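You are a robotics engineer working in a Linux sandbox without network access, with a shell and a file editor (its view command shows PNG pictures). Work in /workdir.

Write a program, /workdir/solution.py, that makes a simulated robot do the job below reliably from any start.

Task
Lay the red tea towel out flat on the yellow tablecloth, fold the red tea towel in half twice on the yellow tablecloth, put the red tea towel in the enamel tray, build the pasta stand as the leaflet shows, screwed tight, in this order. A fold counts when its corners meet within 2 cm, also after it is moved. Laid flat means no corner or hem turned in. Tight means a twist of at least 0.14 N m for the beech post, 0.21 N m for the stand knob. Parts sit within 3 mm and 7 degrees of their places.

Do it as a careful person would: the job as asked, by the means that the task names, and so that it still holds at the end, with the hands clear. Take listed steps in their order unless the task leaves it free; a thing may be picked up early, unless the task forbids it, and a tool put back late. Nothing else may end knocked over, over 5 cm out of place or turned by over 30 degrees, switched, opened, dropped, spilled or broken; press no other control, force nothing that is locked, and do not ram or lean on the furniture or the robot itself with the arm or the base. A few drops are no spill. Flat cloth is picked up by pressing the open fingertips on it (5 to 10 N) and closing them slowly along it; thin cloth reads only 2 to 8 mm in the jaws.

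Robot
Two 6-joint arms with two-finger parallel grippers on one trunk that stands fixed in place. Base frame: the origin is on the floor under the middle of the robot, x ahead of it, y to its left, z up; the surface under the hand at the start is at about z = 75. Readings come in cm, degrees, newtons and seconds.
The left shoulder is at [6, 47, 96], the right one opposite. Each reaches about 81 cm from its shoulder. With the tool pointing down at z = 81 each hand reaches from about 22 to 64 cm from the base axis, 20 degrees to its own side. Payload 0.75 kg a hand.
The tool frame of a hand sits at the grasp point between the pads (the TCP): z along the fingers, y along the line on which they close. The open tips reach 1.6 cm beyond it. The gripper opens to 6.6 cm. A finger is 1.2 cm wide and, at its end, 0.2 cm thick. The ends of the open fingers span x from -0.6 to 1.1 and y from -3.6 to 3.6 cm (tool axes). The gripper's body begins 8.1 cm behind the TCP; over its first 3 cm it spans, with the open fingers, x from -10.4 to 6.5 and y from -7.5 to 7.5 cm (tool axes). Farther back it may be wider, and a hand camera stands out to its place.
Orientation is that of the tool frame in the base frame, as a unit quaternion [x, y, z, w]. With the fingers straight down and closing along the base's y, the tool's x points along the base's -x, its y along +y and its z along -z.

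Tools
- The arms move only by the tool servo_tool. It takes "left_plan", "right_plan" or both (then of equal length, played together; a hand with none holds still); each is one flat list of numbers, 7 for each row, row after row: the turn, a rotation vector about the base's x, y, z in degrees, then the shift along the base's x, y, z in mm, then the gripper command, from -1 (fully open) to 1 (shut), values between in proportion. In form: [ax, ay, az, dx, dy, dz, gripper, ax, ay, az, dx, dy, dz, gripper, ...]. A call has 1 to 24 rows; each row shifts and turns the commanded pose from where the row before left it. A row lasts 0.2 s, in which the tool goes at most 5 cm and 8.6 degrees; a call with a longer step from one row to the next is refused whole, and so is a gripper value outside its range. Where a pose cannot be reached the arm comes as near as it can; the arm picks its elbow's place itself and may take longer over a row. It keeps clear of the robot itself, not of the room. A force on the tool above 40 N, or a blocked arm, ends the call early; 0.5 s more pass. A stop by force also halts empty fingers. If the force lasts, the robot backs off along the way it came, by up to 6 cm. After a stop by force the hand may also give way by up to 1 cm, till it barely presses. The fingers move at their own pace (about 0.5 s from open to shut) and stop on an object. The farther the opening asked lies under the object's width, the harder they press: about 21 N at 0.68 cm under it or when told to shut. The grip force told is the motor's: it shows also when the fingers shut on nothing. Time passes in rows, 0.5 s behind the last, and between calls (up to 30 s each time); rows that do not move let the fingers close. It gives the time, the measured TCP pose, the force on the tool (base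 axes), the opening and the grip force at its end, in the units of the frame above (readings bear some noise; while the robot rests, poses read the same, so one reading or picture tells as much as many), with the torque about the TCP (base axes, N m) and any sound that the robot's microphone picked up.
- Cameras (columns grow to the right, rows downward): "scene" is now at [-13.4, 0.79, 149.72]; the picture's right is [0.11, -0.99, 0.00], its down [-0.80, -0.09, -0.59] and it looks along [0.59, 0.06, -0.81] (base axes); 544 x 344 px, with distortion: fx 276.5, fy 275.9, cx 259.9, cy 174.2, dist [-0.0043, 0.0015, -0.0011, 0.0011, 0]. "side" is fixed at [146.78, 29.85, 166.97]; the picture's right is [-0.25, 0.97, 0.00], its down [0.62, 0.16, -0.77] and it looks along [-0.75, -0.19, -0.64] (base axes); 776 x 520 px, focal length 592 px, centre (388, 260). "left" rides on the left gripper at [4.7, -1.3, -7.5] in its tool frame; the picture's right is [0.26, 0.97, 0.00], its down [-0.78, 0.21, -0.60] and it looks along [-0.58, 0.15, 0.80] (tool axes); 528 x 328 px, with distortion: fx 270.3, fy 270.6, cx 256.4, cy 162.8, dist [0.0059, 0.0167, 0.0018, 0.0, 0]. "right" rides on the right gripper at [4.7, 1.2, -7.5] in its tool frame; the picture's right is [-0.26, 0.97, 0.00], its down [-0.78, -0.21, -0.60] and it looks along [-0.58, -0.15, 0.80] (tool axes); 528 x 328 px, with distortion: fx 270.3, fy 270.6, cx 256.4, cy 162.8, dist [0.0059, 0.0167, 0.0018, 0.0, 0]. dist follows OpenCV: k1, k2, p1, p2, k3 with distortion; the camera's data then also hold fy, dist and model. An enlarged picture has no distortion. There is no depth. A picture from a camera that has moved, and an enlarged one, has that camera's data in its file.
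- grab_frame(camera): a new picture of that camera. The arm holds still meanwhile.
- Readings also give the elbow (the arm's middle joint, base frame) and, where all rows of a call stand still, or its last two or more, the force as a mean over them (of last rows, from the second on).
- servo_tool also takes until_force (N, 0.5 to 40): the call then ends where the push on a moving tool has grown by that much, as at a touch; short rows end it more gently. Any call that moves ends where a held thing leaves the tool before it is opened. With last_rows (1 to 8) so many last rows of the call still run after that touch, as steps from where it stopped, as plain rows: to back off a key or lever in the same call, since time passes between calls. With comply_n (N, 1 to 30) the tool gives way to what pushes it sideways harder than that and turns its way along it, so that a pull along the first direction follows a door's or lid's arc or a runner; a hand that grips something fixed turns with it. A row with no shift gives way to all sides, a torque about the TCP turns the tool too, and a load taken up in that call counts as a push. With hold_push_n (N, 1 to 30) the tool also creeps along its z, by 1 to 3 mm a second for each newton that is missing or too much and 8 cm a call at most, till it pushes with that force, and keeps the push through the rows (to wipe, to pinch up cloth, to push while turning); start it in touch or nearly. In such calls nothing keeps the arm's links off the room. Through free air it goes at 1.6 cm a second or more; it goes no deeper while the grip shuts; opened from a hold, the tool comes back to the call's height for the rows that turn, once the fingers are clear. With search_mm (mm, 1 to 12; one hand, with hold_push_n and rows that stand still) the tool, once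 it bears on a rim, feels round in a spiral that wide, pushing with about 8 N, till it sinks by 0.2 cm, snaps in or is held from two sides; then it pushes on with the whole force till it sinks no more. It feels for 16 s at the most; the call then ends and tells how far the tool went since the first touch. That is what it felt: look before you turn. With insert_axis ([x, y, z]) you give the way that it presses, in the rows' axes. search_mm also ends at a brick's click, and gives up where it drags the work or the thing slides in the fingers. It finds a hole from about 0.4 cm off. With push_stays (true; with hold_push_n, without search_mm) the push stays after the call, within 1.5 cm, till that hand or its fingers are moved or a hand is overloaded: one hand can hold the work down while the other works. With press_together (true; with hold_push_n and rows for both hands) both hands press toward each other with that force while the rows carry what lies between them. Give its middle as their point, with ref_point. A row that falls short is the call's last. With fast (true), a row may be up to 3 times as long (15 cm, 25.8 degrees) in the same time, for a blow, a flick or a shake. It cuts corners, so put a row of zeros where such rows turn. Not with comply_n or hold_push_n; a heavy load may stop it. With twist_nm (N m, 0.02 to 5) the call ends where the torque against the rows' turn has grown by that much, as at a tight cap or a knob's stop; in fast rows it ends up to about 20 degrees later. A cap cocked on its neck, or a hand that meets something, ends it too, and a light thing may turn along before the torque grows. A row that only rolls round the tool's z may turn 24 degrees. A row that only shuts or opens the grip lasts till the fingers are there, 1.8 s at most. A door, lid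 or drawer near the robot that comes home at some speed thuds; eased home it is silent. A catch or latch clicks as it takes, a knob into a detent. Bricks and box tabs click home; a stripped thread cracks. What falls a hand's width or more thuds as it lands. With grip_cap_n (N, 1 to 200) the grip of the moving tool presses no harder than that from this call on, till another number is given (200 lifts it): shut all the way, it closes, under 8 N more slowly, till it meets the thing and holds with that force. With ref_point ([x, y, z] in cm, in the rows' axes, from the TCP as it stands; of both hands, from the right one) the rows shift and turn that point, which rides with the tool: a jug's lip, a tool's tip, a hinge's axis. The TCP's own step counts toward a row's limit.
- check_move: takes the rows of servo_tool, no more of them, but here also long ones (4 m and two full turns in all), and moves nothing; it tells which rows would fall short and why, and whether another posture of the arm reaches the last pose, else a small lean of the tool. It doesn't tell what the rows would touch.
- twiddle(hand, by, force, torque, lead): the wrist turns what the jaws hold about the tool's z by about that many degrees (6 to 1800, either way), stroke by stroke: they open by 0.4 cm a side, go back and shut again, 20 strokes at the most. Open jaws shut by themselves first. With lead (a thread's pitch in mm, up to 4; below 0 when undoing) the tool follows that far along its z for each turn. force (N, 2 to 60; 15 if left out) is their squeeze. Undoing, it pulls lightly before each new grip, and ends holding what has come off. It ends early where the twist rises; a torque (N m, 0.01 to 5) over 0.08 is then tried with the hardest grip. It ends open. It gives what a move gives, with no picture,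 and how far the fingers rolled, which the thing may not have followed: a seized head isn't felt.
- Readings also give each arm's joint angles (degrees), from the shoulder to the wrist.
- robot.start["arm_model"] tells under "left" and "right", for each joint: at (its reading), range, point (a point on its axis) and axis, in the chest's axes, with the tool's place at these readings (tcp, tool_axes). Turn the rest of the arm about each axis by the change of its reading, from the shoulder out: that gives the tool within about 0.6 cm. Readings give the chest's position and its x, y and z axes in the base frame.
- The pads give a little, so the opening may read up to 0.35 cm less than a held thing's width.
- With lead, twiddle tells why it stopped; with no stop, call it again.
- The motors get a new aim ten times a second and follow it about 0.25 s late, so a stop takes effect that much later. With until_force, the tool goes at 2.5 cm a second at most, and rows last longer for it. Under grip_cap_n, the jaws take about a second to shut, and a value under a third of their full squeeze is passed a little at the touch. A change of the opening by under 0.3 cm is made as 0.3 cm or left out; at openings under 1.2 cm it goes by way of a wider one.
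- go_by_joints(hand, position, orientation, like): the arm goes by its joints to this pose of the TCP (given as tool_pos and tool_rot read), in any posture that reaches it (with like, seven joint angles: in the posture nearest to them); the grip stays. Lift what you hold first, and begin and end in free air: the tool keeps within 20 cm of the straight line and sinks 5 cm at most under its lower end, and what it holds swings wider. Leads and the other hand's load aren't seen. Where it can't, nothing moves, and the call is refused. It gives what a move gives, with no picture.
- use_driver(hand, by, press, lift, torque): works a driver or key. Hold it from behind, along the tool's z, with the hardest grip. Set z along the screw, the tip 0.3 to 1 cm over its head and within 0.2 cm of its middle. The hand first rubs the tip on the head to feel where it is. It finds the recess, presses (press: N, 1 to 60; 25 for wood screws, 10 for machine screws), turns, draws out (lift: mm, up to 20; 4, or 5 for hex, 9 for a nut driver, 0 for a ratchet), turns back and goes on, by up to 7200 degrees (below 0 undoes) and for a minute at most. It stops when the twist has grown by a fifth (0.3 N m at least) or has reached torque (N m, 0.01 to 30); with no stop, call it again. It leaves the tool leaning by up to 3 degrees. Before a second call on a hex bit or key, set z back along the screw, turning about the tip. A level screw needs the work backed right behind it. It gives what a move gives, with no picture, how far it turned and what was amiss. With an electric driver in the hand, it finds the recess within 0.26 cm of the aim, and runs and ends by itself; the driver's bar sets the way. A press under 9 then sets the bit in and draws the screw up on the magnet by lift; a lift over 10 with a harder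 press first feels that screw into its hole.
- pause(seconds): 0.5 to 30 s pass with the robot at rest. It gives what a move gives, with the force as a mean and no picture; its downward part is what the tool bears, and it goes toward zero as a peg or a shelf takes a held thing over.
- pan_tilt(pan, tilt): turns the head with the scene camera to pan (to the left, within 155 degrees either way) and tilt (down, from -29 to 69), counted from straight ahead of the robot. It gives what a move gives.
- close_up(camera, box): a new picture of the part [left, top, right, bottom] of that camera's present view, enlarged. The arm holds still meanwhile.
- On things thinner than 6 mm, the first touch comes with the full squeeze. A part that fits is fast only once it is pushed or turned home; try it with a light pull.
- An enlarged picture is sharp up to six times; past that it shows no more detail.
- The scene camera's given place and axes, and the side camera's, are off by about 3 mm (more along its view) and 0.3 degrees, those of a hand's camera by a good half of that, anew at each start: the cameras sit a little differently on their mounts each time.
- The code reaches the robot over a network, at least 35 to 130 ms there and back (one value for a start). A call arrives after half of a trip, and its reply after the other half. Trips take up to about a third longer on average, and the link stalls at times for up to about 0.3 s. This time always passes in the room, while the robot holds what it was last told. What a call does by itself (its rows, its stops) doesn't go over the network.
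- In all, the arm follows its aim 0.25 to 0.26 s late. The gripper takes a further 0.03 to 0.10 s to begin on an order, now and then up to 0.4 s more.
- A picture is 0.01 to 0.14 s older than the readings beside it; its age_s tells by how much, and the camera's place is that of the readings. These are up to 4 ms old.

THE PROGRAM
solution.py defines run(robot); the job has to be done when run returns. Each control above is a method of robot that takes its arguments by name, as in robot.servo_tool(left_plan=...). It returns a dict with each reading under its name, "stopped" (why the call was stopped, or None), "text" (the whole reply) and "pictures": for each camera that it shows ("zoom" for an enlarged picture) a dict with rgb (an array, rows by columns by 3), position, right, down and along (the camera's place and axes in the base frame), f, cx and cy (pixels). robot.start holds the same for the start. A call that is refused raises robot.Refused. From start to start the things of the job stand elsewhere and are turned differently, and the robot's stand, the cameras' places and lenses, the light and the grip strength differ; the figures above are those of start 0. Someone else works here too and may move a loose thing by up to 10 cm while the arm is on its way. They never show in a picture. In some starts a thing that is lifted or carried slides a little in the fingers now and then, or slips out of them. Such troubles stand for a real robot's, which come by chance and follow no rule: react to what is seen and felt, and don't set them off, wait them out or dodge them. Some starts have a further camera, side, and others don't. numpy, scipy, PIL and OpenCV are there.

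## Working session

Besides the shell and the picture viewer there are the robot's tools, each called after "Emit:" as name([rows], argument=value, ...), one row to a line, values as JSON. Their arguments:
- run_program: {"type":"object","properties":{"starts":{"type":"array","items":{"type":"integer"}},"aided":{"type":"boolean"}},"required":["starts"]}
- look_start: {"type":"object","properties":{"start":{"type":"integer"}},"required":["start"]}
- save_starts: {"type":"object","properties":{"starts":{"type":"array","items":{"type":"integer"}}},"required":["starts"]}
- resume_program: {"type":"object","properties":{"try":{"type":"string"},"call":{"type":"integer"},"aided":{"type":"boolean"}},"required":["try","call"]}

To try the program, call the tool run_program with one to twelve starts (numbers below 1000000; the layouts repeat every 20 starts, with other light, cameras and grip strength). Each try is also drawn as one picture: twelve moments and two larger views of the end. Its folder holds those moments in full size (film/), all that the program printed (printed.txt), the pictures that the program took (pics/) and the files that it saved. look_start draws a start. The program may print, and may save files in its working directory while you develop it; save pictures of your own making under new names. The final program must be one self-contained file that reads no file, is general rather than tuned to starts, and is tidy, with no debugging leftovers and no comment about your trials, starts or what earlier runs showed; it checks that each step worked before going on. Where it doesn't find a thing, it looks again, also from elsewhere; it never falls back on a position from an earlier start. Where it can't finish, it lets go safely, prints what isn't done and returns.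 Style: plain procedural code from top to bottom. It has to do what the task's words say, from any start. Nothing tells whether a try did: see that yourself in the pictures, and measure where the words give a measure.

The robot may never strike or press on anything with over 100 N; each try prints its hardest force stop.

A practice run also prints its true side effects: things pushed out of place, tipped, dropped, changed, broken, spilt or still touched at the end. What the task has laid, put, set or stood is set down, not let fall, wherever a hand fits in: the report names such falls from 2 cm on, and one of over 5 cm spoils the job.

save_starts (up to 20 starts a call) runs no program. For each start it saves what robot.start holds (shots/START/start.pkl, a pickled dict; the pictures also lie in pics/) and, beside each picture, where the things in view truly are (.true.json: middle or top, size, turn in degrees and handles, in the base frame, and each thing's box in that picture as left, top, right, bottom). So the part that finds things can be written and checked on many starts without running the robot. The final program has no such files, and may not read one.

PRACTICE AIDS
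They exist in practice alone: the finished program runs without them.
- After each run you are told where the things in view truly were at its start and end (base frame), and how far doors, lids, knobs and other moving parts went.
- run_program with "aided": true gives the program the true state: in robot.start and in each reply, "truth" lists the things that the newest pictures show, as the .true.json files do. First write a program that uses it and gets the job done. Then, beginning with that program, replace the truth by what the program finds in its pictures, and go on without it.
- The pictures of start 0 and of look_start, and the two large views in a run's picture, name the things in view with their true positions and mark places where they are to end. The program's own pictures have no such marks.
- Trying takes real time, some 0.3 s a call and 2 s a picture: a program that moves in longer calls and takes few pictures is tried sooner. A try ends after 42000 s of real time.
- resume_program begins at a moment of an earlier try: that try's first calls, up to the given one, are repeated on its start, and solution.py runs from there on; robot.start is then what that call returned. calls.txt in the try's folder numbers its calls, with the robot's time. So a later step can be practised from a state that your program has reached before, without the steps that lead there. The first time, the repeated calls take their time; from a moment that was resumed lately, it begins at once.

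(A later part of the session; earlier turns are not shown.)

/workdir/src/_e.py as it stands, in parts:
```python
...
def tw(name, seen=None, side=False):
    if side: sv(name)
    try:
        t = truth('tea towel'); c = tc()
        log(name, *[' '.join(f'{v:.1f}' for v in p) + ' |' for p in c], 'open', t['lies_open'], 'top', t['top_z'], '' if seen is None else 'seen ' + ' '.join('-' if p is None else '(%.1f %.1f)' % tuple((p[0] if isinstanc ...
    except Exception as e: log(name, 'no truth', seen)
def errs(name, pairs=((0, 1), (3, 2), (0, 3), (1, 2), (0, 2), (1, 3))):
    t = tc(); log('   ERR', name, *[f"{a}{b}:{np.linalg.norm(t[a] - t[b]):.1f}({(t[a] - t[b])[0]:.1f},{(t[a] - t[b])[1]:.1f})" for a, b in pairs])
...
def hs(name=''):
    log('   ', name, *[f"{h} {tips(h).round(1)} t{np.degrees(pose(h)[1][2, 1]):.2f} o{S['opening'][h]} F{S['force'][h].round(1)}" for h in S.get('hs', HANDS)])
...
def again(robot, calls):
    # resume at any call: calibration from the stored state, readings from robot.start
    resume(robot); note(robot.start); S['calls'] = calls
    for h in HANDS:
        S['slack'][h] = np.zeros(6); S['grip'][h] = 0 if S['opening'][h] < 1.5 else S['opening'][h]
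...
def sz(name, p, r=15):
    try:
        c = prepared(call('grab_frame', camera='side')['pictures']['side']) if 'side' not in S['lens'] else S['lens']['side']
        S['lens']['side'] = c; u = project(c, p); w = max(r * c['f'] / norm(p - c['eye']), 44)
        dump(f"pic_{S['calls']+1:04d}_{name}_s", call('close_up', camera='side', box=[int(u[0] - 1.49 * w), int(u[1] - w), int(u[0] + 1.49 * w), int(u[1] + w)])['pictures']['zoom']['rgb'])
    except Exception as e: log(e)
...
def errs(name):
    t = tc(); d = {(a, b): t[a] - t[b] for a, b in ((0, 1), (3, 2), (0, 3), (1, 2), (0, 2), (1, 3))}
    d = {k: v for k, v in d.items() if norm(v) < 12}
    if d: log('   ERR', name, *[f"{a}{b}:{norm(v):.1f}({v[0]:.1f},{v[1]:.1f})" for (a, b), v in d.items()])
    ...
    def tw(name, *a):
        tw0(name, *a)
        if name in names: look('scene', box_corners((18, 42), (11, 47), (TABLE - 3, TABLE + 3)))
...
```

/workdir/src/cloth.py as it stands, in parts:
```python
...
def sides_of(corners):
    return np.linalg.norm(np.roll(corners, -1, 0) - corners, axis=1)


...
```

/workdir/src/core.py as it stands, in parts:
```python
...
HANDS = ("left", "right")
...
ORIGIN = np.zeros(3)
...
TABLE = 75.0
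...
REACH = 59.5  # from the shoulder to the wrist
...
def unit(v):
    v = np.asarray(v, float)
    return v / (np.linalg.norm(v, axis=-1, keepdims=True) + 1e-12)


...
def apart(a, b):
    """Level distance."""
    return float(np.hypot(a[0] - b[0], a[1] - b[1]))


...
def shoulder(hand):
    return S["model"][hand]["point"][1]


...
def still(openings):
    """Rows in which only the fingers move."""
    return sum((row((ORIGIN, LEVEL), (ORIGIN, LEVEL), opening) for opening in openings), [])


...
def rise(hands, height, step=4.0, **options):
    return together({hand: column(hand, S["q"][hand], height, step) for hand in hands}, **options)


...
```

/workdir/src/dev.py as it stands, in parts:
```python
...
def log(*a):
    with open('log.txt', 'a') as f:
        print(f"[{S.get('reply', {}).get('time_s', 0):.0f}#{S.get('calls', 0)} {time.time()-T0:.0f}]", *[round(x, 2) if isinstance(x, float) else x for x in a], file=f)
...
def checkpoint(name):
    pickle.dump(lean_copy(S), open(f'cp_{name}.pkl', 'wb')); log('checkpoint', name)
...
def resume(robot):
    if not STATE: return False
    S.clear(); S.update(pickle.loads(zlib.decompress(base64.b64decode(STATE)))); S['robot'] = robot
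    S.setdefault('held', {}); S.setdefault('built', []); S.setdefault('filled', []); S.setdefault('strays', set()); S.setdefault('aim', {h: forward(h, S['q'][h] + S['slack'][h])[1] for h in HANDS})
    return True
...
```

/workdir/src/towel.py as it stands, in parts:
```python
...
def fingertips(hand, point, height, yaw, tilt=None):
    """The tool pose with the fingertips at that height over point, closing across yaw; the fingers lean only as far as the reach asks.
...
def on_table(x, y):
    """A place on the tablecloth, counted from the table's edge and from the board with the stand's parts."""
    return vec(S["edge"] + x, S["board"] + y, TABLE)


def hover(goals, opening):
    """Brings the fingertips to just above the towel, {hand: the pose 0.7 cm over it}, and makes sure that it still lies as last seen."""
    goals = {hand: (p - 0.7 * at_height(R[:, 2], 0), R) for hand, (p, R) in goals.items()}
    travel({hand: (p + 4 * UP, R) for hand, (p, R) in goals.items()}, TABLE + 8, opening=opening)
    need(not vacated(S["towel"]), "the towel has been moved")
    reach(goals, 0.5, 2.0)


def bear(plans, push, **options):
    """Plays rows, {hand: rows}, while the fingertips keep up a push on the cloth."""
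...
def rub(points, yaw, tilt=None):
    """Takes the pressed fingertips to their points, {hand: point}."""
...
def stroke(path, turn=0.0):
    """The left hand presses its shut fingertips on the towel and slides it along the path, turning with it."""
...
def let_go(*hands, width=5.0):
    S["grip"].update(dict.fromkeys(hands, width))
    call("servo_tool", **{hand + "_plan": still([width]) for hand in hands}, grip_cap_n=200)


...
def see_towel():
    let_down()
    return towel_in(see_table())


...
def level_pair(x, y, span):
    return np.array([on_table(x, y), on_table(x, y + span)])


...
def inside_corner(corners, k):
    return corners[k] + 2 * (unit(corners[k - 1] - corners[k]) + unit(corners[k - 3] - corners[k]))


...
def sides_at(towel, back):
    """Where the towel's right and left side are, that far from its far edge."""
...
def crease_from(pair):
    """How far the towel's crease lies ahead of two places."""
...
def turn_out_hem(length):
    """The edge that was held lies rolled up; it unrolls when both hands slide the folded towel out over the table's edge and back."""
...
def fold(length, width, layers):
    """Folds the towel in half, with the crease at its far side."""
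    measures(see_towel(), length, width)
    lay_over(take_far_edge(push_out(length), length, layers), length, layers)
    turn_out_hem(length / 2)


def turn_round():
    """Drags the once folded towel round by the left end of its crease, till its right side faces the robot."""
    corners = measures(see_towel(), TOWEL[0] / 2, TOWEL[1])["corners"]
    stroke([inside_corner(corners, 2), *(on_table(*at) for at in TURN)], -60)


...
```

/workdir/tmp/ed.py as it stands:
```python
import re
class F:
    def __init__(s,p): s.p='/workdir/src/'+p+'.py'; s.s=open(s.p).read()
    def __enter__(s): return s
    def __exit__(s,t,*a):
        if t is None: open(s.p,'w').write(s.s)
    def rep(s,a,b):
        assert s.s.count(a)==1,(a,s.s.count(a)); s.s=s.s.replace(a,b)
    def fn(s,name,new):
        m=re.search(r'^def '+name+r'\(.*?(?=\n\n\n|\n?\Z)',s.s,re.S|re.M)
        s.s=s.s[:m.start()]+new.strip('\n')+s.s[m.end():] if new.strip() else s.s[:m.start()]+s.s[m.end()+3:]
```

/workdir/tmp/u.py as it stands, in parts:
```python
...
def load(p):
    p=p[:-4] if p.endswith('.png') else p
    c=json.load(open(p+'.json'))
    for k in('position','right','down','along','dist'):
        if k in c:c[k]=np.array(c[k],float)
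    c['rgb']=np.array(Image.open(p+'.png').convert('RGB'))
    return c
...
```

```bash
cd /workdir && cat src/cloth.py src/main.py src/dev.py src/x.py src/e34.py build.py mk.sh fs.sh
```

```text
# ---------------------------------------------------------------- seeing the towel

AREA, CELL = ((16, 80), (-2, 76)), 0.2
TOWEL = (38.0, 28.0)
TRAY, RIM = (24.6, 19.1), 2.9


def disc(radius):
    n = 2 * int(round(radius / CELL)) + 1
    return cv2.getStructuringElement(cv2.MORPH_ELLIPSE, (n, n))


def cells(points):
    """Rows and columns in a map of the area."""
    return (np.asarray(points)[..., :2] - vec(AREA[0][0], AREA[1][0])) / CELL


def places(cells, z=TABLE):
    xy = np.asarray(cells) * CELL + vec(AREA[0][0], AREA[1][0])
    return np.concatenate([xy, np.full_like(xy[..., :1], z)], -1)


def largest(mask):
    """The outline of the largest patch of a map, as rows and columns."""
    outlines = cv2.findContours(mask.astype(np.uint8), cv2.RETR_EXTERNAL, cv2.CHAIN_APPROX_NONE)[0]
    return max(outlines, key=cv2.contourArea)[:, 0, ::-1] if outlines else np.zeros((0, 2), int)


def filled(outline, like):
    return cv2.fillPoly(np.zeros(like.shape[:2], np.uint8), [np.round(outline[:, ::-1]).astype(np.int32)], 1) > 0


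def tints(rgb, shown):
    """How much redder, bluer and lighter than the tablecloth each place is."""
    r, g, b = np.log(cv2.GaussianBlur(rgb.astype(np.float32) + 6, (0, 0), 0.7)).transpose(2, 0, 1)
    yellow = shown & (r - g < 0.35) & (g - b > 0.2) & (r > 4.7)
    return [c - np.median(c[yellow if yellow.any() else shown]) for c in (r - g, b - g, r)]


def table_map(pic, z=TABLE + 0.2):
    """Maps of where the picture shows the towel and the bare tablecloth."""
    rgb, _, shown = top_view(pic, z, CELL, AREA)
    redder, bluer, lighter = tints(rgb, shown)
    red = shown & (redder > 0.3) & (bluer > 0.12) & (lighter > -1.1)
    checks = largest(cv2.morphologyEx(red.astype(np.uint8), cv2.MORPH_CLOSE, disc(1.3)))
    towel = np.zeros_like(red)
    if len(checks) > 40:
        core = filled(checks, red)
        near = cv2.dilate(core.astype(np.uint8), disc(1.8)) > 0
        usual = np.median(bluer[core])
        pale = (bluer > 0.55 * usual) & (bluer < usual + 0.09) & (lighter > -0.33)
        towel = filled(largest(cv2.morphologyEx((core | near & pale).astype(np.uint8), cv2.MORPH_OPEN, disc(0.2))), red)
    bare = shown & (abs(redder) < 0.2) & (bluer < 0.13 + 0.25 * np.minimum(lighter, 0))
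    return dict(towel=towel, bare=bare, shown=shown, rgb=rgb, tints=(redder, bluer, lighter))


def four_corners(outline):
    """The four points of an outline that span the most of it, counter-clockwise from above."""
    hull = outline[ConvexHull(outline).vertices].astype(float)
    gap = hull[None] - hull[:, None]
    side = gap[:, :, None, 0] * gap[:, None, :, 1] - gap[:, :, None, 1] * gap[:, None, :, 0]
    a, c = np.unravel_index(np.argmax(side.max(2) - side.min(2)), side.shape[:2])
    return hull[[a, side[a, c].argmin(), c, side[a, c].argmax()]]


def corner_at(outline, guess, a, b):
    """The corner near guess whose edges leave it along a and b, and how much of its tip is missing; or None."""
    near = outline[np.linalg.norm(outline - guess, axis=1) < 10]
    if len(near) < 30:
        return None
    tip, sides = near[np.argmin(near @ (a + b))], []
    for along, inward in ((a, b), (b, a)):
        far, off = (outline - tip) @ along, (outline - tip) @ inward
        on = (far > 3) & (far < 8) & (abs(off) < 3)
        if on.sum() < 12:
            return None
        slope, first = np.polyfit(far[on], off[on], 1)
        sides.append((tip + first * inward, along + slope * inward))
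    (p, u), (q, v) = sides
    corner = p + u * np.linalg.lstsq(np.c_[u, -v], q - p, rcond=None)[0][0]
    return corner, np.linalg.norm(near - corner, axis=1).min()


def sharp_corners(outline, corners):
    """The corners of a four-sided outline more exactly, and the most that is missing of their tips."""
    found = [corner_at(outline, corners[k], unit(corners[k - 1] - corners[k]), unit(corners[k - 3] - corners[k])) or (corners[k], 9.0) for k in range(4)]
    return np.array([p if cut < 2 else corner for (p, cut), corner in zip(found, corners)]), max(cut for _, cut in found)


def sides_of(corners):
    return np.linalg.norm(np.roll(corners, -1, 0) - corners, axis=1)


def free_area(m):
    """Where the table begins along x, and where the board with the stand's parts ends along y."""
    _, bluer, lighter = m["tints"]
    seen = m["shown"] & ~(cv2.dilate(m["towel"].astype(np.uint8), disc(1.0)) > 0)
    found = []
    for axis, tint, box in ((0, lighter, ((17, 8), (30, 60))), (1, lighter / 3 - bluer, ((30, -1), (56, 20)))):
        (top, left), (bottom, right) = cells(box).astype(int)
        steps = np.ma.masked_array(cv2.Sobel(cv2.GaussianBlur(tint, (0, 0), 1.5), -1, axis, 1 - axis), ~seen)[top:bottom, left:right]
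        found.append(box[0][axis] + CELL * np.argmax(steps.filled(0).mean(1 - axis)) + 0.3)
    return found


def rim_near(blue, outline):
    """How well the tray's rim fits the blue places round that outline, and the tray's middle and the way its length points."""
    box = cv2.boxPoints(cv2.minAreaRect(outline.astype(np.float32)))
    best = at_height(places(box.mean(0)), TABLE), wrap(bearing(max(box[1] - box[0], box[2] - box[1], key=norm)), 180)
    for step in (0.5, 0.15):
        line = np.arange(-6, 7) * step
        tries = [(best[0] + vec(x, y, 0), best[1] + 2 * a) for x in line for y in line for a in line[::2]]
        scores = sample(cv2.GaussianBlur(blue, (0, 0), 0.8 * step / CELL), cells([border(*t, TRAY, 2) for t in tries])[..., ::-1]).mean(1)
        best = tries[np.argmax(scores)]
    return scores.max(), best


def tray_in(pic):
    """The middle of the tray, empty or with the towel in it, and the way its length points; or None."""
    m = table_map(pic, TABLE + RIM)
    redder, bluer, lighter = m["tints"]
    white = m["shown"] & (bluer > 0.2) & (redder < 0.02) & (lighter > -0.45) & ~m["towel"]
    found = [(0.04, None)]
    for dish in (white.astype(np.uint8), cv2.morphologyEx((white | m["towel"]).astype(np.uint8), cv2.MORPH_CLOSE, disc(1.5))):
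        outline = largest(cv2.morphologyEx(dish, cv2.MORPH_OPEN, disc(1.5)))
        if len(outline) > 200 and (filled(outline, white) & white).sum() > 60 / CELL ** 2:
            blue = bluer - redder - np.median((bluer - redder)[filled(outline, white) & white])
            found.append(rim_near(np.clip(blue, 0, 0.2) * ~m["towel"], outline))
    log('rim', [round(float(f[0]), 3) for f in found])
    return max(found, key=lambda f: f[0])[1]


def rectangle(middle, yaw, size):
    """Corners counter-clockwise from the near right one."""
    return middle + np.array([a * size[0] * heading(yaw) + b * size[1] * heading(yaw + 90) for a, b in ((-1, -1), (1, -1), (1, 1), (-1, 1))]) / 2


def border(middle, yaw, size, gap=0.0):
    """Points along the sides of a rectangle, but not within gap of its corners."""
    corners = rectangle(middle, yaw, size)
    ends = [(a + gap * unit(b - a), b - gap * unit(b - a)) for a, b in zip(corners, np.roll(corners, -1, 0))]
    return np.vstack([np.linspace(a, b, 14) for a, b in ends])


def stripes(pic, edge, way, length):
    """How pale and how blue five bands are, at each mm of that length from the line between two points on."""
    start = at_height(edge[0], TABLE + 0.2) + np.outer(np.linspace(0.04, 0.96, 100), edge[1] - edge[0])
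    grid = start + np.arange(0, length, 0.1)[:, None, None] * way
    r, g, b = np.log(sample(pic["rgb"].astype(np.float32) + 6, project(pic, grid))).reshape(len(grid), 5, -1, 3).mean(2).T
    return g - r, b - g


def pattern_of(towel):
    """The towel's pattern in five bands, each from its far edge to its near one."""
    c = towel["corners"]
    way = unit(c[0] + c[3] - c[1] - c[2])
    pattern = []
    for pale, blue in zip(*stripes(towel["pic"], c[1:3] - 3 * way, way, sides_of(c)[::2].max() + 6)):
        off = np.r_[np.flatnonzero(blue < (blue[:8].mean() + np.median(blue)) / 2), 0, len(blue)]
        pattern.append(pale[off[off < 80].max() + 1:off[off > len(blue) - 80].min()].copy())
    log('pattern', [len(band) for band in pattern])
    return pattern


def place_in(pattern, piece, guess):
    """Where, near guess, a piece of the pattern begins at the right and at the left side."""
    found = {}
    for band, beside in ((2, None), (1, 2), (0, 1), (3, 2), (4, 3)):
        match = cv2.matchTemplate(pattern[band].copy(), piece[band].copy(), cv2.TM_CCOEFF_NORMED).ravel()
        found[band] = 0.1 * np.argmax(match - 0.1 * (0.1 * np.arange(len(match)) - found.get(beside, guess)) ** 2)
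    log('bands', vec(*[found[k] for k in range(5)]), 'guess', guess)
    return vec(found[0], found[4])


# ---------------------------------------------------------------- the job

def get_ready():
    """Finds the stand's parts, and learns from looking at them where each arm truly is."""
    mount_cameras(S["robot"].start)
    survey()
    for hand in HANDS:
        calibrate(hand, VIEWS[hand])
        log(hand, S['errors'][hand])
        park(hand)
    checkpoint('cal')


def give_up():
    """Sets down what the hands hold, and takes them clear."""
    for hand in HANDS:
        try:
            if S["grip"][hand] < S["opening"][hand] - 0.08 and tips(hand)[2] > TABLE + 2:
                shift(hand, (TABLE + 2 - tips(hand)[2]) * UP, until_force=12)
            let_go(hand, width=OPEN)
            park(hand, height=min(pose(hand)[0][2] + 6, TABLE + 40))
        except (Failed, S["robot"].Refused) as problem:
            print(f"The {hand} hand stays where it is: {problem}.")


def run(robot):
    setup(robot)
    undone = ["laying the towel flat, folding it twice and putting it in the tray", "building the pasta stand"]
    try:
        get_ready()
        for step in (tidy_towel, build_stand):
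            step()
            undone.pop(0)
        print("The folded towel is in the tray and the pasta stand is built.")
    except (Failed, robot.Refused) as problem:
        log('FAILED', problem); checkpoint('failed')
        give_up()
        print(f"Stopped, because {problem}. Not done: {'; '.join(undone)}.")


import pickle, base64, zlib, traceback, time
np.set_printoptions(precision=2, suppress=True, linewidth=200)
T0 = time.time()
def log(*a):
    with open('log.txt', 'a') as f:
        print(f"[{S.get('reply', {}).get('time_s', 0):.0f}#{S.get('calls', 0)} {time.time()-T0:.0f}]", *[round(x, 2) if isinstance(x, float) else x for x in a], file=f)
def lean_copy(x):
    if isinstance(x, dict):
        return {k: lean_copy(v) for k, v in x.items() if k not in ('robot', 'pictures', 'truth') and not isinstance(k, tuple) and not (k == 'rgb' and 'eye' in x)}
    if isinstance(x, list): return [lean_copy(v) for v in x]
    return x
def checkpoint(name):
    pickle.dump(lean_copy(S), open(f'cp_{name}.pkl', 'wb')); log('checkpoint', name)
def dump(name, x):
    pickle.dump(x, open(name + '.pkl', 'wb'))
LIMIT = 900
def call(name, **args):
    if time.time() - T0 > LIMIT: checkpoint('limit'); raise RuntimeError('time limit')
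    r = track(note(getattr(S["robot"], name)(**args)), args)
    S['calls'] = S.get('calls', 0) + 1
    if 'truth' in r: S['truth'] = r['truth']
    if r.get('stopped'): log('  stopped:', name, str(r['stopped'])[:150])
    return r
def truth(name=None):
    t = S['truth']; t = t['things'] if isinstance(t, dict) else t
    return t if name is None else next((o for o in t if name in o['name']), None)
def resume(robot):
    if not STATE: return False
    S.clear(); S.update(pickle.loads(zlib.decompress(base64.b64decode(STATE)))); S['robot'] = robot
    S.setdefault('held', {}); S.setdefault('built', []); S.setdefault('filled', []); S.setdefault('strays', set()); S.setdefault('aim', {h: forward(h, S['q'][h] + S['slack'][h])[1] for h in HANDS})
    return True
def keep(name, pic):
    dump(f"pic_{S['calls']:04d}_{name}", {k: v for k, v in pic.items() if not isinstance(k, tuple)})
    return pic
_look = look
def look(camera, *a, **k):
    return keep(camera, _look(camera, *a, **k))
_follow = follow
def follow(ways, *a, **k):
    before = {h: (S['q'][h].copy(), S['slack'][h].copy()) for h in ways}
    r = _follow(ways, *a, **k)
    with open('moves.pkl', 'ab') as f:
        pickle.dump((S['calls'], before, {h: np.array(w) for h, w in ways.items()}, {h: (S['q'][h], S['slack'][h], S['force'][h], r[h + '_moment']) for h in ways}, k), f)
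    return r
def text2(r):
    for l in r['text'].split('\n'):
        if any(k in l.lower() for k in ('sound', 'click', 'crack', 'thud', 'heard')): log('   |', l[:200])
def begin(robot, hands=HANDS):
    if resume(robot): return
    setup(robot); mount_cameras(robot.start); survey()
    log({k: v[0] for k, v in S['parts'].items()})
    for hand in hands:
        r = calibrate(hand, VIEWS[hand]); log(hand, len(r) // 6, S['errors'][hand], float(np.sqrt((r ** 2).mean())))
        park(hand)
    checkpoint('cal')
OFF = vec(0.4, 0.25, 0)
def tc():
    t = truth('tea towel'); c = np.array(t['own_corners'])[[1, 2, 3, 0]] + OFF
    return c
def tw(name, seen=None, side=False):
    if side: sv(name)
    try:
        t = truth('tea towel'); c = tc()
        log(name, *[' '.join(f'{v:.1f}' for v in p) + ' |' for p in c], 'open', t['lies_open'], 'top', t['top_z'], '' if seen is None else 'seen ' + ' '.join('-' if p is None else '(%.1f %.1f)' % tuple((p[0] if isinstance(p, tuple) else p)[:2]) for p in seen))
    except Exception as e: log(name, 'no truth', seen)
def errs(name, pairs=((0, 1), (3, 2), (0, 3), (1, 2), (0, 2), (1, 3))):
    t = tc(); log('   ERR', name, *[f"{a}{b}:{np.linalg.norm(t[a] - t[b]):.1f}({(t[a] - t[b])[0]:.1f},{(t[a] - t[b])[1]:.1f})" for a, b in pairs])
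def sv(name):
    if not S.get('noside'):
        try: dump(f"pic_{S['calls']+1:04d}_{name}_s", call('close_up', camera='side', box=[330, 130, 690, 371])['pictures']['zoom']['rgb'])
        except Exception as e: log(e)
def hs(name=''):
    log('   ', name, *[f"{h} {tips(h).round(1)} t{np.degrees(pose(h)[1][2, 1]):.2f} o{S['opening'][h]} F{S['force'][h].round(1)}" for h in S.get('hs', HANDS)])
def fresh(robot):
    old = pickle.loads(zlib.decompress(base64.b64decode(STATE)))
    setup(robot); mount_cameras(robot.start)
    for k in ('errors', 'mount', 'parts'): S[k] = old[k]
    follow(lines({'left': [(shoulder('left') + vec(27, 12, 3), tool(20))], 'right': [(shoulder('right') + vec(22, 33, 3), tool(50))]}, 4.5)); point_head(8, 50)
def again(robot, calls):
    # resume at any call: calibration from the stored state, readings from robot.start
    resume(robot); note(robot.start); S['calls'] = calls
    for h in HANDS:
        S['slack'][h] = np.zeros(6); S['grip'][h] = 0 if S['opening'][h] < 1.5 else S['opening'][h]
def tp(name):
    if name == 'rod':
        h = truth('hub'); rods = [o for o in S['truth'] if 'rod' in o['name'] and o['centre'][2] > 80]
        return h and log('   rods', *[f"{bearing(vec(*o['centre']) - h['centre']):.0f}:{ROD + FACE - apart(o['centre'], h['centre']):.2f}/{o['tilt']}" for o in rods])
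    for o in S['truth']:
        if name in o['name']: log('   true', o['name'], np.array(o['centre']) + OFF, {k: v for k, v in o.items() if k not in ('name', 'centre', 'size', 'box')})
def sz(name, p, r=15):
    try:
        c = prepared(call('grab_frame', camera='side')['pictures']['side']) if 'side' not in S['lens'] else S['lens']['side']
        S['lens']['side'] = c; u = project(c, p); w = max(r * c['f'] / norm(p - c['eye']), 44)
        dump(f"pic_{S['calls']+1:04d}_{name}_s", call('close_up', camera='side', box=[int(u[0] - 1.49 * w), int(u[1] - w), int(u[0] + 1.49 * w), int(u[1] + w)])['pictures']['zoom']['rgb'])
    except Exception as e: log(e)
def text(r): log('   |', ' '.join(l for l in r['text'].split('\n') if not any(k in l for k in ('_tool_', 'elbow', 'joint', 'chest', 'head pan', 'time_s', 'right_')))[:600])
def top_check(pattern, lengths, over):
    c = see_towel()['corners']; total = lengths - 2 * (c[1:3, 0] - S['edge'] + 0.5)
    sides, top = overhang([b[::-1] for b in pattern], total - 0.7 - over)
    log('TOP', top, 'bottom', over, 'total', total, 'sides', sides[:, 1])
def errs(name):
    t = tc(); d = {(a, b): t[a] - t[b] for a, b in ((0, 1), (3, 2), (0, 3), (1, 2), (0, 2), (1, 3))}
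    d = {k: v for k, v in d.items() if norm(v) < 12}
    if d: log('   ERR', name, *[f"{a}{b}:{norm(v):.1f}({v[0]:.1f},{v[1]:.1f})" for (a, b), v in d.items()])
def close2(drifts, push, gentle):
    for _ in range(3):
        openings = np.linspace(max(S["opening"][hand] for hand in drifts), 1.9, 9)
        if bear({hand: sum((row((ORIGIN, LEVEL), ((a - b) * drift, LEVEL), b) for a, b in zip(openings, openings[1:])), []) for hand, drift in drifts.items()}, push):
            break
    follow(lines({hand: [(pose(hand)[0] + 0.3 * UP, pose(hand)[1])] for hand in drifts}), rest=0)
    S["grip"].update(dict.fromkeys(drifts, 0))
    call("servo_tool", **{hand + "_plan": still([0]) for hand in drifts})
    hs('shut')
def errs(name):
    t = tc(); d = {(a, b): t[a] - t[b] for a, b in ((0, 1), (3, 2), (0, 3), (1, 2), (0, 2), (1, 3))}
    d = {k: v for k, v in d.items() if norm(v) < 12}
    if d: log('   ERR', name, *[f"{a}{b}:{norm(v):.1f}({v[0]:.1f},{v[1]:.1f},{v[2]:.1f})" for (a, b), v in d.items()])
def film(*names):
    global tw
    tw0 = tw
    def tw(name, *a):
        tw0(name, *a)
        if name in names: look('scene', box_corners((18, 42), (11, 47), (TABLE - 3, TABLE + 3)))
LIMIT = 1200
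def run(robot):
    resume(robot); S["board"] += np.random.uniform(-0.05, 0.05)
    try:
        fold(*TOWEL, 1); c = see_towel()['corners']; errs('F1'); checkpoint('fold1')
        turn_round(); c = see_towel()['corners']; errs('TURNED'); checkpoint('turned')
        fold(28, 19, 2); c = see_towel()['corners']; errs('F2'); checkpoint('fold2')
    except Failed as e: log('FAILED', e)
import sys,zlib,base64,pickle
# build.py exp [checkpoint.pkl]
parts=['core','vision','parts','cloth','towel','stand','main']
import os
s=''.join(open(f'src/{p}.py').read() for p in parts if os.path.exists(f'src/{p}.py'))
if len(sys.argv)>1:
    st=''
    if len(sys.argv)>2:
        raw=open(sys.argv[2],'rb').read();st=base64.b64encode(zlib.compress(raw)).decode();print('call',pickle.loads(raw)['calls'])
    s+=open('src/dev.py').read()+f'STATE={st!r}\n'+open(f'src/{sys.argv[1]}.py').read()
open('solution.py','w').write(s);compile(s,'solution.py','exec')
#!/bin/sh
# mk.sh EXP [cp]: x.py + exp
cat src/x.py src/$1.py > src/_e.py && python3 build.py _e ${2:-runs/011_start0/cp_cal.pkl}
#!/bin/sh
# shortest fold log
./fl.sh $1 'slide\| seen \| sides \|ERR now\| lean \|shut left\|ERR drawn\|drawn left\| out ' | sed -e 's/left //' -e 's/right //'
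```

```bash
cd /workdir
python3 - <<'E'
import sys; sys.path.append('tmp')
from ed import F
with F('towel') as f:
    f.fn('turn_out_hem', '''def turn_out_hem(length):
    """The edge that was held lies rolled up; it unrolls when both hands slide the folded towel out over the table's edge and back."""
    for _ in range(4):
        towel = see_towel()
        errs('released'); checkpoint('released')
        corners, sides = towel["corners"], sides_at(towel, 3.5)
        pair = sides + np.outer((2.3, -0.13 * apart(*sides)), unit(sides[1] - sides[0]))
        if apart(pair[0], shoulder("right")) < REACH + 10.8:
            break
        stroke(inside_corner(corners, 0) + np.array([ORIGIN, on_table(0.8, 1.2) - corners[0]]))
    hover({hand: fingertips(hand, point, 0.7, 90) for hand, point in zip(("right", "left"), pair)}, 0)
    bear({hand: still([0] * 5) for hand in HANDS}, 4, push_stays=True)
    errs('pressed')
    for x in (1.3, length - 1):
        rub(dict(zip(("right", "left"), level_pair(x, 3.8, apart(*pair) + 0.7))), 90, 0)
        hs('slid'); tw('slid')
    rise(HANDS, TABLE + 5, rest=0)
''')
E
cat > src/e46.py <<'E'
LIMIT = 1200
def run(robot):
    resume(robot)
    try:
        turn_out_hem(19); c = see_towel()['corners']; errs('F1'); checkpoint('fold1')
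        turn_round(); c = see_towel()['corners']; errs('TURNED'); checkpoint('turned')
        fold(28, 19, 2); c = see_towel()['corners']; errs('F2'); checkpoint('fold2')
    except Failed as e: log('FAILED', e)
E
./mk.sh e46 runs/116_start3/cp_released.pkl; cat fl.sh; cat tmp/nl.py
```

```text
call 170
#!/bin/sh
# fold log
for r in runs/$1*; do echo $r; grep -v "exact\|bear\|vacated\|bands\|checkpoint\|stroked\|spread\|upright left\|taken left\| tray \| rim\|pattern${2:+\\|$2}" $r/log.txt | sed -e 's/ F\[[^]]*\]//g' -e 's/ 75\.[0-4] |/|/g' -e 's/ | */|/g' -e 's/  */ /g' -e 's/ *open [0-9.]* top [0-9.]*//' -e 's/^\[[0-9]*\(#[0-9]*\) [0-9]*\]/\1/' -e 's/ t-\?[0-9.]* o/ o/g' | cut -c1-150; cat $r/printed.txt | tail -3; done
# top views with a 5 cm grid: nl.py COLS CELL x0,x1,y0,y1 run:name ...
import sys,pickle,glob,numpy as np,cv2
import os; os.path.exists("/workdir/tmp/m.png") and os.remove("/workdir/tmp/m.png")
ns={};exec(open('/workdir/src/core.py').read()+open('/workdir/src/vision.py').read()+open('/workdir/src/parts.py').read(),ns)
ims=[];cols=int(sys.argv[1]);cell=float(sys.argv[2]);x0,x1,y0,y1=eval(sys.argv[3])
for a in sys.argv[4:]:
    r,n=a.split(':');f=sorted(glob.glob(f'/workdir/runs/{r}*/pic_*{n}.pkl'))[0];p=pickle.load(open(f,'rb'))
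    rgb=ns['top_view'](p,75.2,cell,((x0,x1),(y0,y1)))[0]
    im=np.ascontiguousarray(rgb[::-1,::-1,::-1]).astype(np.uint8);cv2.putText(im,a,(30,14),0,.5,(255,0,0))
    for x in range((x0//5+1)*5,x1,5):
        cv2.putText(im,str(x),(0,int((x1-x)/cell)+4),0,.35,(0,0,0))
        for y in range((y0//5+1)*5,y1,5): cv2.circle(im,(int((y1-y)/cell),int((x1-x)/cell)),1,(255,0,0),-1)
    for y in range((y0//5+1)*5,y1,5): cv2.putText(im,str(y),(int((y1-y)/cell)-6,im.shape[0]-3),0,.35,(0,200,0))
    ims.append(im)
while len(ims)%cols: ims.append(ims[0]*0)
cv2.imwrite('/workdir/tmp/m.png',np.vstack([np.hstack(ims[i:i+cols]) for i in range(0,len(ims),cols)]))
```

Emit:
resume_program(try="116_start3", call=170, aided=true)

```text
start 3: the program ran to its end; ended at 439 s after 86 calls; force stops 0; side effects: towel tray was pushed out of place; pasta towel is still touched; picture: runs/117_start3/film.png
truly, at the start (base frame, cm): red tea towel middle [46.3, 26.5, 75.9], its own corners [[29.9, 33.9, 75.1], [28.1, 20.8, 75.1], [63.4, 20.1, 75.1], [61.7, 34.9, 75.1]], 51% lying open; yellow tablecloth top [58.6, 16.1, 75.0], turned -90.0 degrees; towel tray top [41.3, 52.3, 75.4], turned -93.0 degrees; marble foot middle [50.1, 3.1, 77.6], turned -90.0 degrees; walnut hub middle [34.6, 5.1, 77.0], turned -90.0 degrees; brass washer middle [49.1, -12.9, 76.9], turned -90.0 degrees; drying rod middle [36.1, -2.4, 77.1], turned -90.0 degrees; drying rod middle [36.1, -6.2, 77.1], turned -90.0 degrees; drying rod middle [36.1, -10.0, 77.1], turned -90.0 degrees; drying rod middle [36.1, -13.8, 77.1], turned -90.0 degrees; drying rod middle [36.1, -17.6, 77.1], turned -90.0 degrees; drying rod middle [36.1, -21.4, 77.1], turned -90.0 degrees; drying rod middle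 [36.1, -25.2, 77.1], turned -90.0 degrees; drying rod middle [36.1, -29.0, 77.1], turned -90.0 degrees; beech post middle [55.6, -17.8, 77.7], turned 0.0 degrees; stand knob middle [49.1, -20.9, 77.4], turned -90.0 degrees
truly, at the end (base frame, cm): red tea towel middle [28.3, 21.0, 75.7], its own corners [[28.8, 29.4, 77.4], [22.5, 31.4, 75.1], [22.3, 30.8, 75.6], [27.4, 29.5, 80.2]], 28% lying open; yellow tablecloth top [58.6, 16.1, 75.0], turned -90.0 degrees; towel tray top [46.1, 59.1, 75.4], turned -91.0 degrees; marble foot middle [50.1, 3.1, 77.6], turned -90.0 degrees; walnut hub middle [37.7, 4.6, 77.0], turned -91.0 degrees; brass washer middle [49.1, -12.9, 76.9], turned -90.0 degrees; drying rod middle [36.1, -2.5, 77.1], turned -90.0 degrees; drying rod middle [36.1, -6.3, 77.1], turned -90.0 degrees; drying rod middle [36.1, -10.1, 77.1], turned -90.0 degrees; drying rod middle [36.1, -13.9, 77.1], turned -90.0 degrees; drying rod middle [36.1, -17.7, 77.1], turned -90.0 degrees; drying rod middle [36.1, -21.5, 77.1], turned -90.0 degrees; drying rod middle [36.1, -25.3, 77.1], turned -90.0 degrees; drying rod middle [36.1, -29.1, 77.1], turned -90.0 degrees; beech post middle [55.6, -17.8, 77.7], turned 0.0 degrees; stand knob middle [49.1, -20.9, 77.4], turned -90.0 degrees
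```

```bash
cd /workdir && ./fs.sh 117
```

```text
runs/117_start3
#171 ERR released 01:9.6(-9.6,0.6,-0.3) 32:9.2(-9.0,2.0,-0.4)
#180 ERR released 01:9.8(-9.8,-0.3,-0.3) 32:9.2(-9.1,1.2,-0.4)
#189 ERR released 01:9.8(-9.8,-0.7,-0.3) 32:9.2(-9.1,0.9,-0.4)
#193 ERR pressed 01:9.8(-9.8,-0.9,-0.3) 32:9.2(-9.1,0.9,-0.4)
#194 slid [24.1 37.4 75. ] o0.0 [24.7 16.2 75.4] o0.0
#194 slid 21.6 14.2 63.9|20.1 14.3 63.6|21.3 42.2 63.6|21.5 42.4 63.9| 
#195 slid [39.2 37.6 75. ] o0.0 [38.2 15.8 76. ] o0.0
#195 slid 21.5 16.9 74.9|21.4 16.9 75.8|25.8 44.4| 26.0 44.4| 
#198 ERR F1 01:0.9(0.1,-0.1,-0.9) 32:0.3(0.3,0.0,-0.1)
#210 ERR TURNED 01:0.6(-0.1,-0.2,-0.6) 32:0.3(0.2,-0.2,-0.1)
#239 planned [40.74 12.9 41.14 25.5 ]
#244 pressed [39. 25.7 74.9] o6.33 [39. 13.3 75.3] o6.33
#246 pinched [36. 25.8 75. ] o0.3 [36.4 13.7 75.3] o0.42
#246 pinched 21.7 28.8 66.0|20.5 27.8 66.1|36.9 29.4 78.5|38.1 29.4 75.9| 
#250 drawn 24.5 31.1| 24.4 30.4 75.5|40.0 30.1 87.0|41.7 30.1 84.4| 
#250 near [21.91 12.07 23.7 30.3 ] span 12.34
#252 low [30.7 26.2 76.7] o0.3 [29.5 13.9 76.7] o0.3
#252 low 24.6 31.1| 24.5 30.4 75.5|31.8 29.8 80.1|32.9 29.6 77.4| 
#253 crease 3:15.5 5:15.5 7:15.5 9:15.5 13:15.3 [15.58 15.46]
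#255 low [26.9 26.2 76.7] o0.3 [25.2 14.5 76.2] o0.33
#255 low 22.9 31.6| 22.7 31.1 75.6|27.8 29.8 80.2|29.2 29.6 77.4| 
#256 FAILED the crease is not to be seen
```

```bash
cd /workdir; ls runs/117_start3/ | tr '\n' ' '; grep checkpoint runs/117_start3/log.txt; python3 tmp/nl.py 3 0.07 18,46,8,36 117:0250_scene 117:0253_scene 117:0256_scene
```

```text
calls.txt cp_drawn2.pkl cp_fold1.pkl cp_released.pkl cp_turned.pkl film film.png log.txt moves.pkl pic_0171_scene.pkl pic_0173_scene.pkl pic_0180_scene.pkl pic_0182_scene.pkl pic_0189_scene.pkl pic_0191_scene.pkl pic_0198_scene.pkl pic_0199_scene.pkl pic_0201_scene.pkl pic_0210_scene.pkl pic_0211_scene.pkl pic_0212_scene.pkl pic_0214_scene.pkl pic_0221_scene.pkl pic_0223_scene.pkl pic_0230_scene.pkl pic_0232_scene.pkl pic_0239_scene.pkl pic_0241_scene.pkl pic_0250_scene.pkl pic_0253_scene.pkl pic_0256_scene.pkl pics printed.txt solution.py [293#171 130] checkpoint released
[306#180 147] checkpoint released
[320#189 165] checkpoint released
[340#198 203] checkpoint fold1
[360#210 241] checkpoint turned
[432#249 379] checkpoint drawn2
```

View /workdir/tmp/m.png

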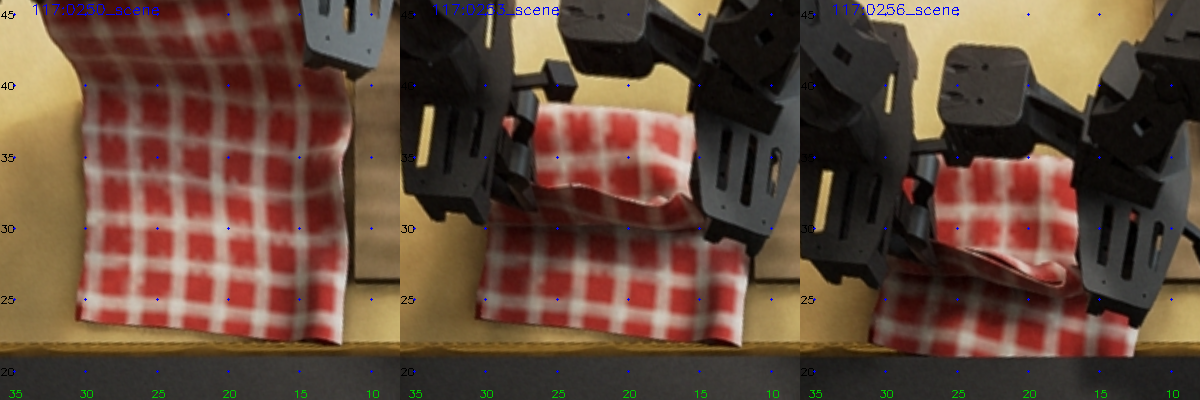

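```bash
cd /workdir && python3 - <<'E'
import sys; sys.path.append('tmp')
from ed import F
with F('towel') as f:
    f.rep("for x in (1.3, length - 1):", "for x in (1.3, min(length - 1, 14.5)):")
    f.rep("    hs('low'); tw('low'); crease_from(pair)\n", "    hs('low'); tw('low')\n")
E
cat > src/e47.py <<'E'
def run(robot):
    again(robot, 256)
    try:
        let_go(*HANDS, width=3.2)
        turn_out_hem(14); t = see_towel(); errs('F2'); log(sides_of(t['corners'])); checkpoint('fold2'); sz('f2', t['corners'][3], 8)
    except Failed as e: log('FAILED', e)
E
./mk.sh e47 runs/117_start3/cp_drawn2.pkl
```

```text
call 249
```

Emit:
resume_program(try="117_start3", call=256, aided=true)

```text
start 3: the program ran to its end; ended at 464 s after 14 calls; force stops 0; side effects: towel tray was pushed out of place; picture: runs/118_start3/film.png
truly, at the start (base frame, cm): red tea towel middle [46.3, 26.5, 75.9], its own corners [[29.9, 33.9, 75.1], [28.1, 20.8, 75.1], [63.4, 20.1, 75.1], [61.7, 34.9, 75.1]], 51% lying open; yellow tablecloth top [58.6, 16.1, 75.0], turned -90.0 degrees; towel tray top [41.3, 52.3, 75.4], turned -93.0 degrees; marble foot middle [50.1, 3.1, 77.6], turned -90.0 degrees; walnut hub middle [34.6, 5.1, 77.0], turned -90.0 degrees; brass washer middle [49.1, -12.9, 76.9], turned -90.0 degrees; drying rod middle [36.1, -2.4, 77.1], turned -90.0 degrees; drying rod middle [36.1, -6.2, 77.1], turned -90.0 degrees; drying rod middle [36.1, -10.0, 77.1], turned -90.0 degrees; drying rod middle [36.1, -13.8, 77.1], turned -90.0 degrees; drying rod middle [36.1, -17.6, 77.1], turned -90.0 degrees; drying rod middle [36.1, -21.4, 77.1], turned -90.0 degrees; drying rod middle [36.1, -25.2, 77.1], turned -90.0 degrees; drying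 rod middle [36.1, -29.0, 77.1], turned -90.0 degrees; beech post middle [55.6, -17.8, 77.7], turned 0.0 degrees; stand knob middle [49.1, -20.9, 77.4], turned -90.0 degrees
truly, at the end (base frame, cm): red tea towel middle [30.2, 23.3, 75.4], its own corners [[25.6, 32.7, 76.3], [23.7, 33.2, 75.1], [23.8, 32.8, 75.5], [23.8, 31.7, 75.5]], 28% lying open; yellow tablecloth top [58.6, 16.1, 75.0], turned -90.0 degrees; towel tray top [46.1, 59.1, 75.4], turned -91.0 degrees; marble foot middle [50.1, 3.1, 77.6], turned -90.0 degrees; walnut hub middle [37.7, 4.6, 77.0], turned -91.0 degrees; brass washer middle [49.1, -12.9, 76.9], turned -90.0 degrees; drying rod middle [36.1, -2.5, 77.1], turned -90.0 degrees; drying rod middle [36.1, -6.3, 77.1], turned -90.0 degrees; drying rod middle [36.1, -10.1, 77.1], turned -90.0 degrees; drying rod middle [36.1, -13.9, 77.1], turned -90.0 degrees; drying rod middle [36.1, -17.7, 77.1], turned -90.0 degrees; drying rod middle [36.1, -21.5, 77.1], turned -90.0 degrees; drying rod middle [36.1, -25.3, 77.1], turned -90.0 degrees; drying rod middle [36.1, -29.1, 77.1], turned -90.0 degrees; beech post middle [55.6, -17.8, 77.7], turned 0.0 degrees; stand knob middle [49.1, -20.9, 77.4], turned -90.0 degrees
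```

```bash
cd /workdir && ./fl.sh 118; ls runs/118_start3 | tr '\n' ' '
```

```text
runs/118_start3
#259 seen 22.9 31.8| 22.7 31.1 75.5|22.7 30.2 75.7|24.5 30.6 76.6| seen (20.9 12.6) (33.5 10.8) (36.2 29.6) (21.3 30.9)
#259 ERR released 01:0.7(0.2,0.6,-0.4) 32:2.1(1.8,0.4,0.9) 03:2.5(-1.6,1.1,-1.5) 12:0.9(0.0,0.9,-0.2) 02:1.6(0.2,1.5,-0.6) 13:2.2(-1.8,0.5,-1.1)
#263 ERR pressed 01:0.7(0.2,0.6,-0.4) 32:2.0(1.8,0.3,0.9) 03:2.5(-1.6,1.1,-1.5) 12:0.8(0.0,0.8,-0.2) 02:1.5(0.2,1.4,-0.6) 13:2.2(-1.8,0.5,-1.1)
#264 slid left [23.6 29.6 75.3] o0.0 right [23.6 15.8 75.5] o0.0
#264 slid 22.2 32.5 67.7|19.4 32.2 67.3|19.3 31.8 68.4|18.6 32.8 70.7| 
#265 slid left [34. 30.1 75.3] o0.0 right [33.6 16.2 75.5] o0.0
#265 slid 24.1 33.5| 24.1 33.1 75.5|24.1 32.0 75.5|25.9 33.0 76.2| 
#268 seen 24.1 33.5| 24.2 33.0 75.5|24.2 31.9 75.5|26.0 33.0 76.3| seen (21.2 14.5) (36.7 13.6) (37.5 32.5) (23.4 33.0)
#268 ERR F2 01:0.6(-0.1,0.4,-0.4) 32:2.2(1.8,1.0,0.8) 03:2.3(-1.9,0.5,-1.2) 12:1.1(0.0,1.1,0.0) 02:1.6(-0.1,1.5,-0.4) 13:2.0(-1.8,0.1,-0.8)
#268 [15.46 18.98 14.01 18.58]
calls.txt cp_fold2.pkl cp_released.pkl film film.png log.txt moves.pkl pic_0259_scene.pkl pic_0261_scene.pkl pic_0268_scene.pkl pic_0270_f2_s.pkl pics printed.txt solution.py 
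```

```bash
cd /workdir && for r in 096 097 099 100 101 102 103; do grep -h "ERR" runs/${r}_*/log.txt | grep -i "F1\|F2\|turned" | cut -c1-220 | sed "s/^/$r /"; done; cat tmp/vv.py | head -20; python3 tmp/nl.py 2 0.05 18,42,10,36 118:0259_scene 118:0268_scene; cp tmp/m.png tmp/m1.png; python3 - <<'E'
import pickle,cv2,numpy as np
a=cv2.imread('/workdir/tmp/m1.png');b=pickle.load(open('/workdir/runs/118_start3/pic_0270_f2_s.pkl','rb'))[...,::-1]
b=cv2.resize(b,(int(b.shape[1]*a.shape[0]/b.shape[0]),a.shape[0]))
cv2.imwrite('/workdir/tmp/m.png',np.hstack([a,b]))
E
```

```text
097 [402#232 180]    ERR F2 01:0.5(0.0,0.5) 32:1.6(-0.8,1.4) 03:1.4(-0.1,-1.2) 12:1.2(-0.9,-0.3) 02:1.1(-0.9,0.2) 13:1.9(-0.1,-1.7)
101 [322#182 178]    ERR F1 01:2.9(1.3,-1.6) 32:5.2(-4.9,1.5)
102 [310#174 169]    ERR F1 01:1.1(-0.4,-0.7) 32:2.0(-1.6,0.4)
102 [330#186 205]    ERR TURNED 01:1.1(-0.8,0.0) 32:2.0(-0.3,1.6)
102 [415#233 382]    ERR F2 01:0.8(-0.1,0.6) 32:2.0(1.1,1.5) 03:2.9(-2.3,-0.9) 12:1.1(-1.1,0.0) 02:1.6(-1.2,0.6) 13:2.8(-2.2,-1.5)
103 [311#174 161]    ERR F1 01:0.9(0.6,-0.5)
103 [330#186 196]    ERR TURNED 01:0.9(-0.2,-0.6)
103 [434#243 412]    ERR F2 01:0.4(-0.2,0.3) 03:2.5(-2.0,-0.8) 13:2.3(-1.8,-1.1)
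# vv.py COLS W run:pattern ... : raw pictures of several runs
import sys,pickle,glob,numpy as np,cv2,os
os.path.exists("/workdir/tmp/m.png") and os.remove("/workdir/tmp/m.png")
cols,W=int(sys.argv[1]),int(sys.argv[2]);ims=[]
for a in sys.argv[3:]:
    r,n,*sl=a.split(':',2);fs=sorted(glob.glob(f'/workdir/runs/{r}*/pic_*{n}.pkl'))
    for f in eval(f"fs[{sl[0]}]") if sl else fs:
        p=pickle.load(open(f,'rb'));p=p['rgb'] if isinstance(p,dict) else p
        im=cv2.resize(np.ascontiguousarray(p[...,::-1]).astype(np.uint8),(W,int(W*.64)),interpolation=cv2.INTER_AREA);cv2.putText(im,r+' '+os.path.basename(f)[4:-4],(4,14),0,.5,(255,0,0));ims.append(im)
while len(ims)%cols: ims.append(ims[0]*0)
cv2.imwrite('/workdir/tmp/m.png',np.vstack([np.hstack(ims[i:i+cols]) for i in range(0,len(ims),cols)]))
```

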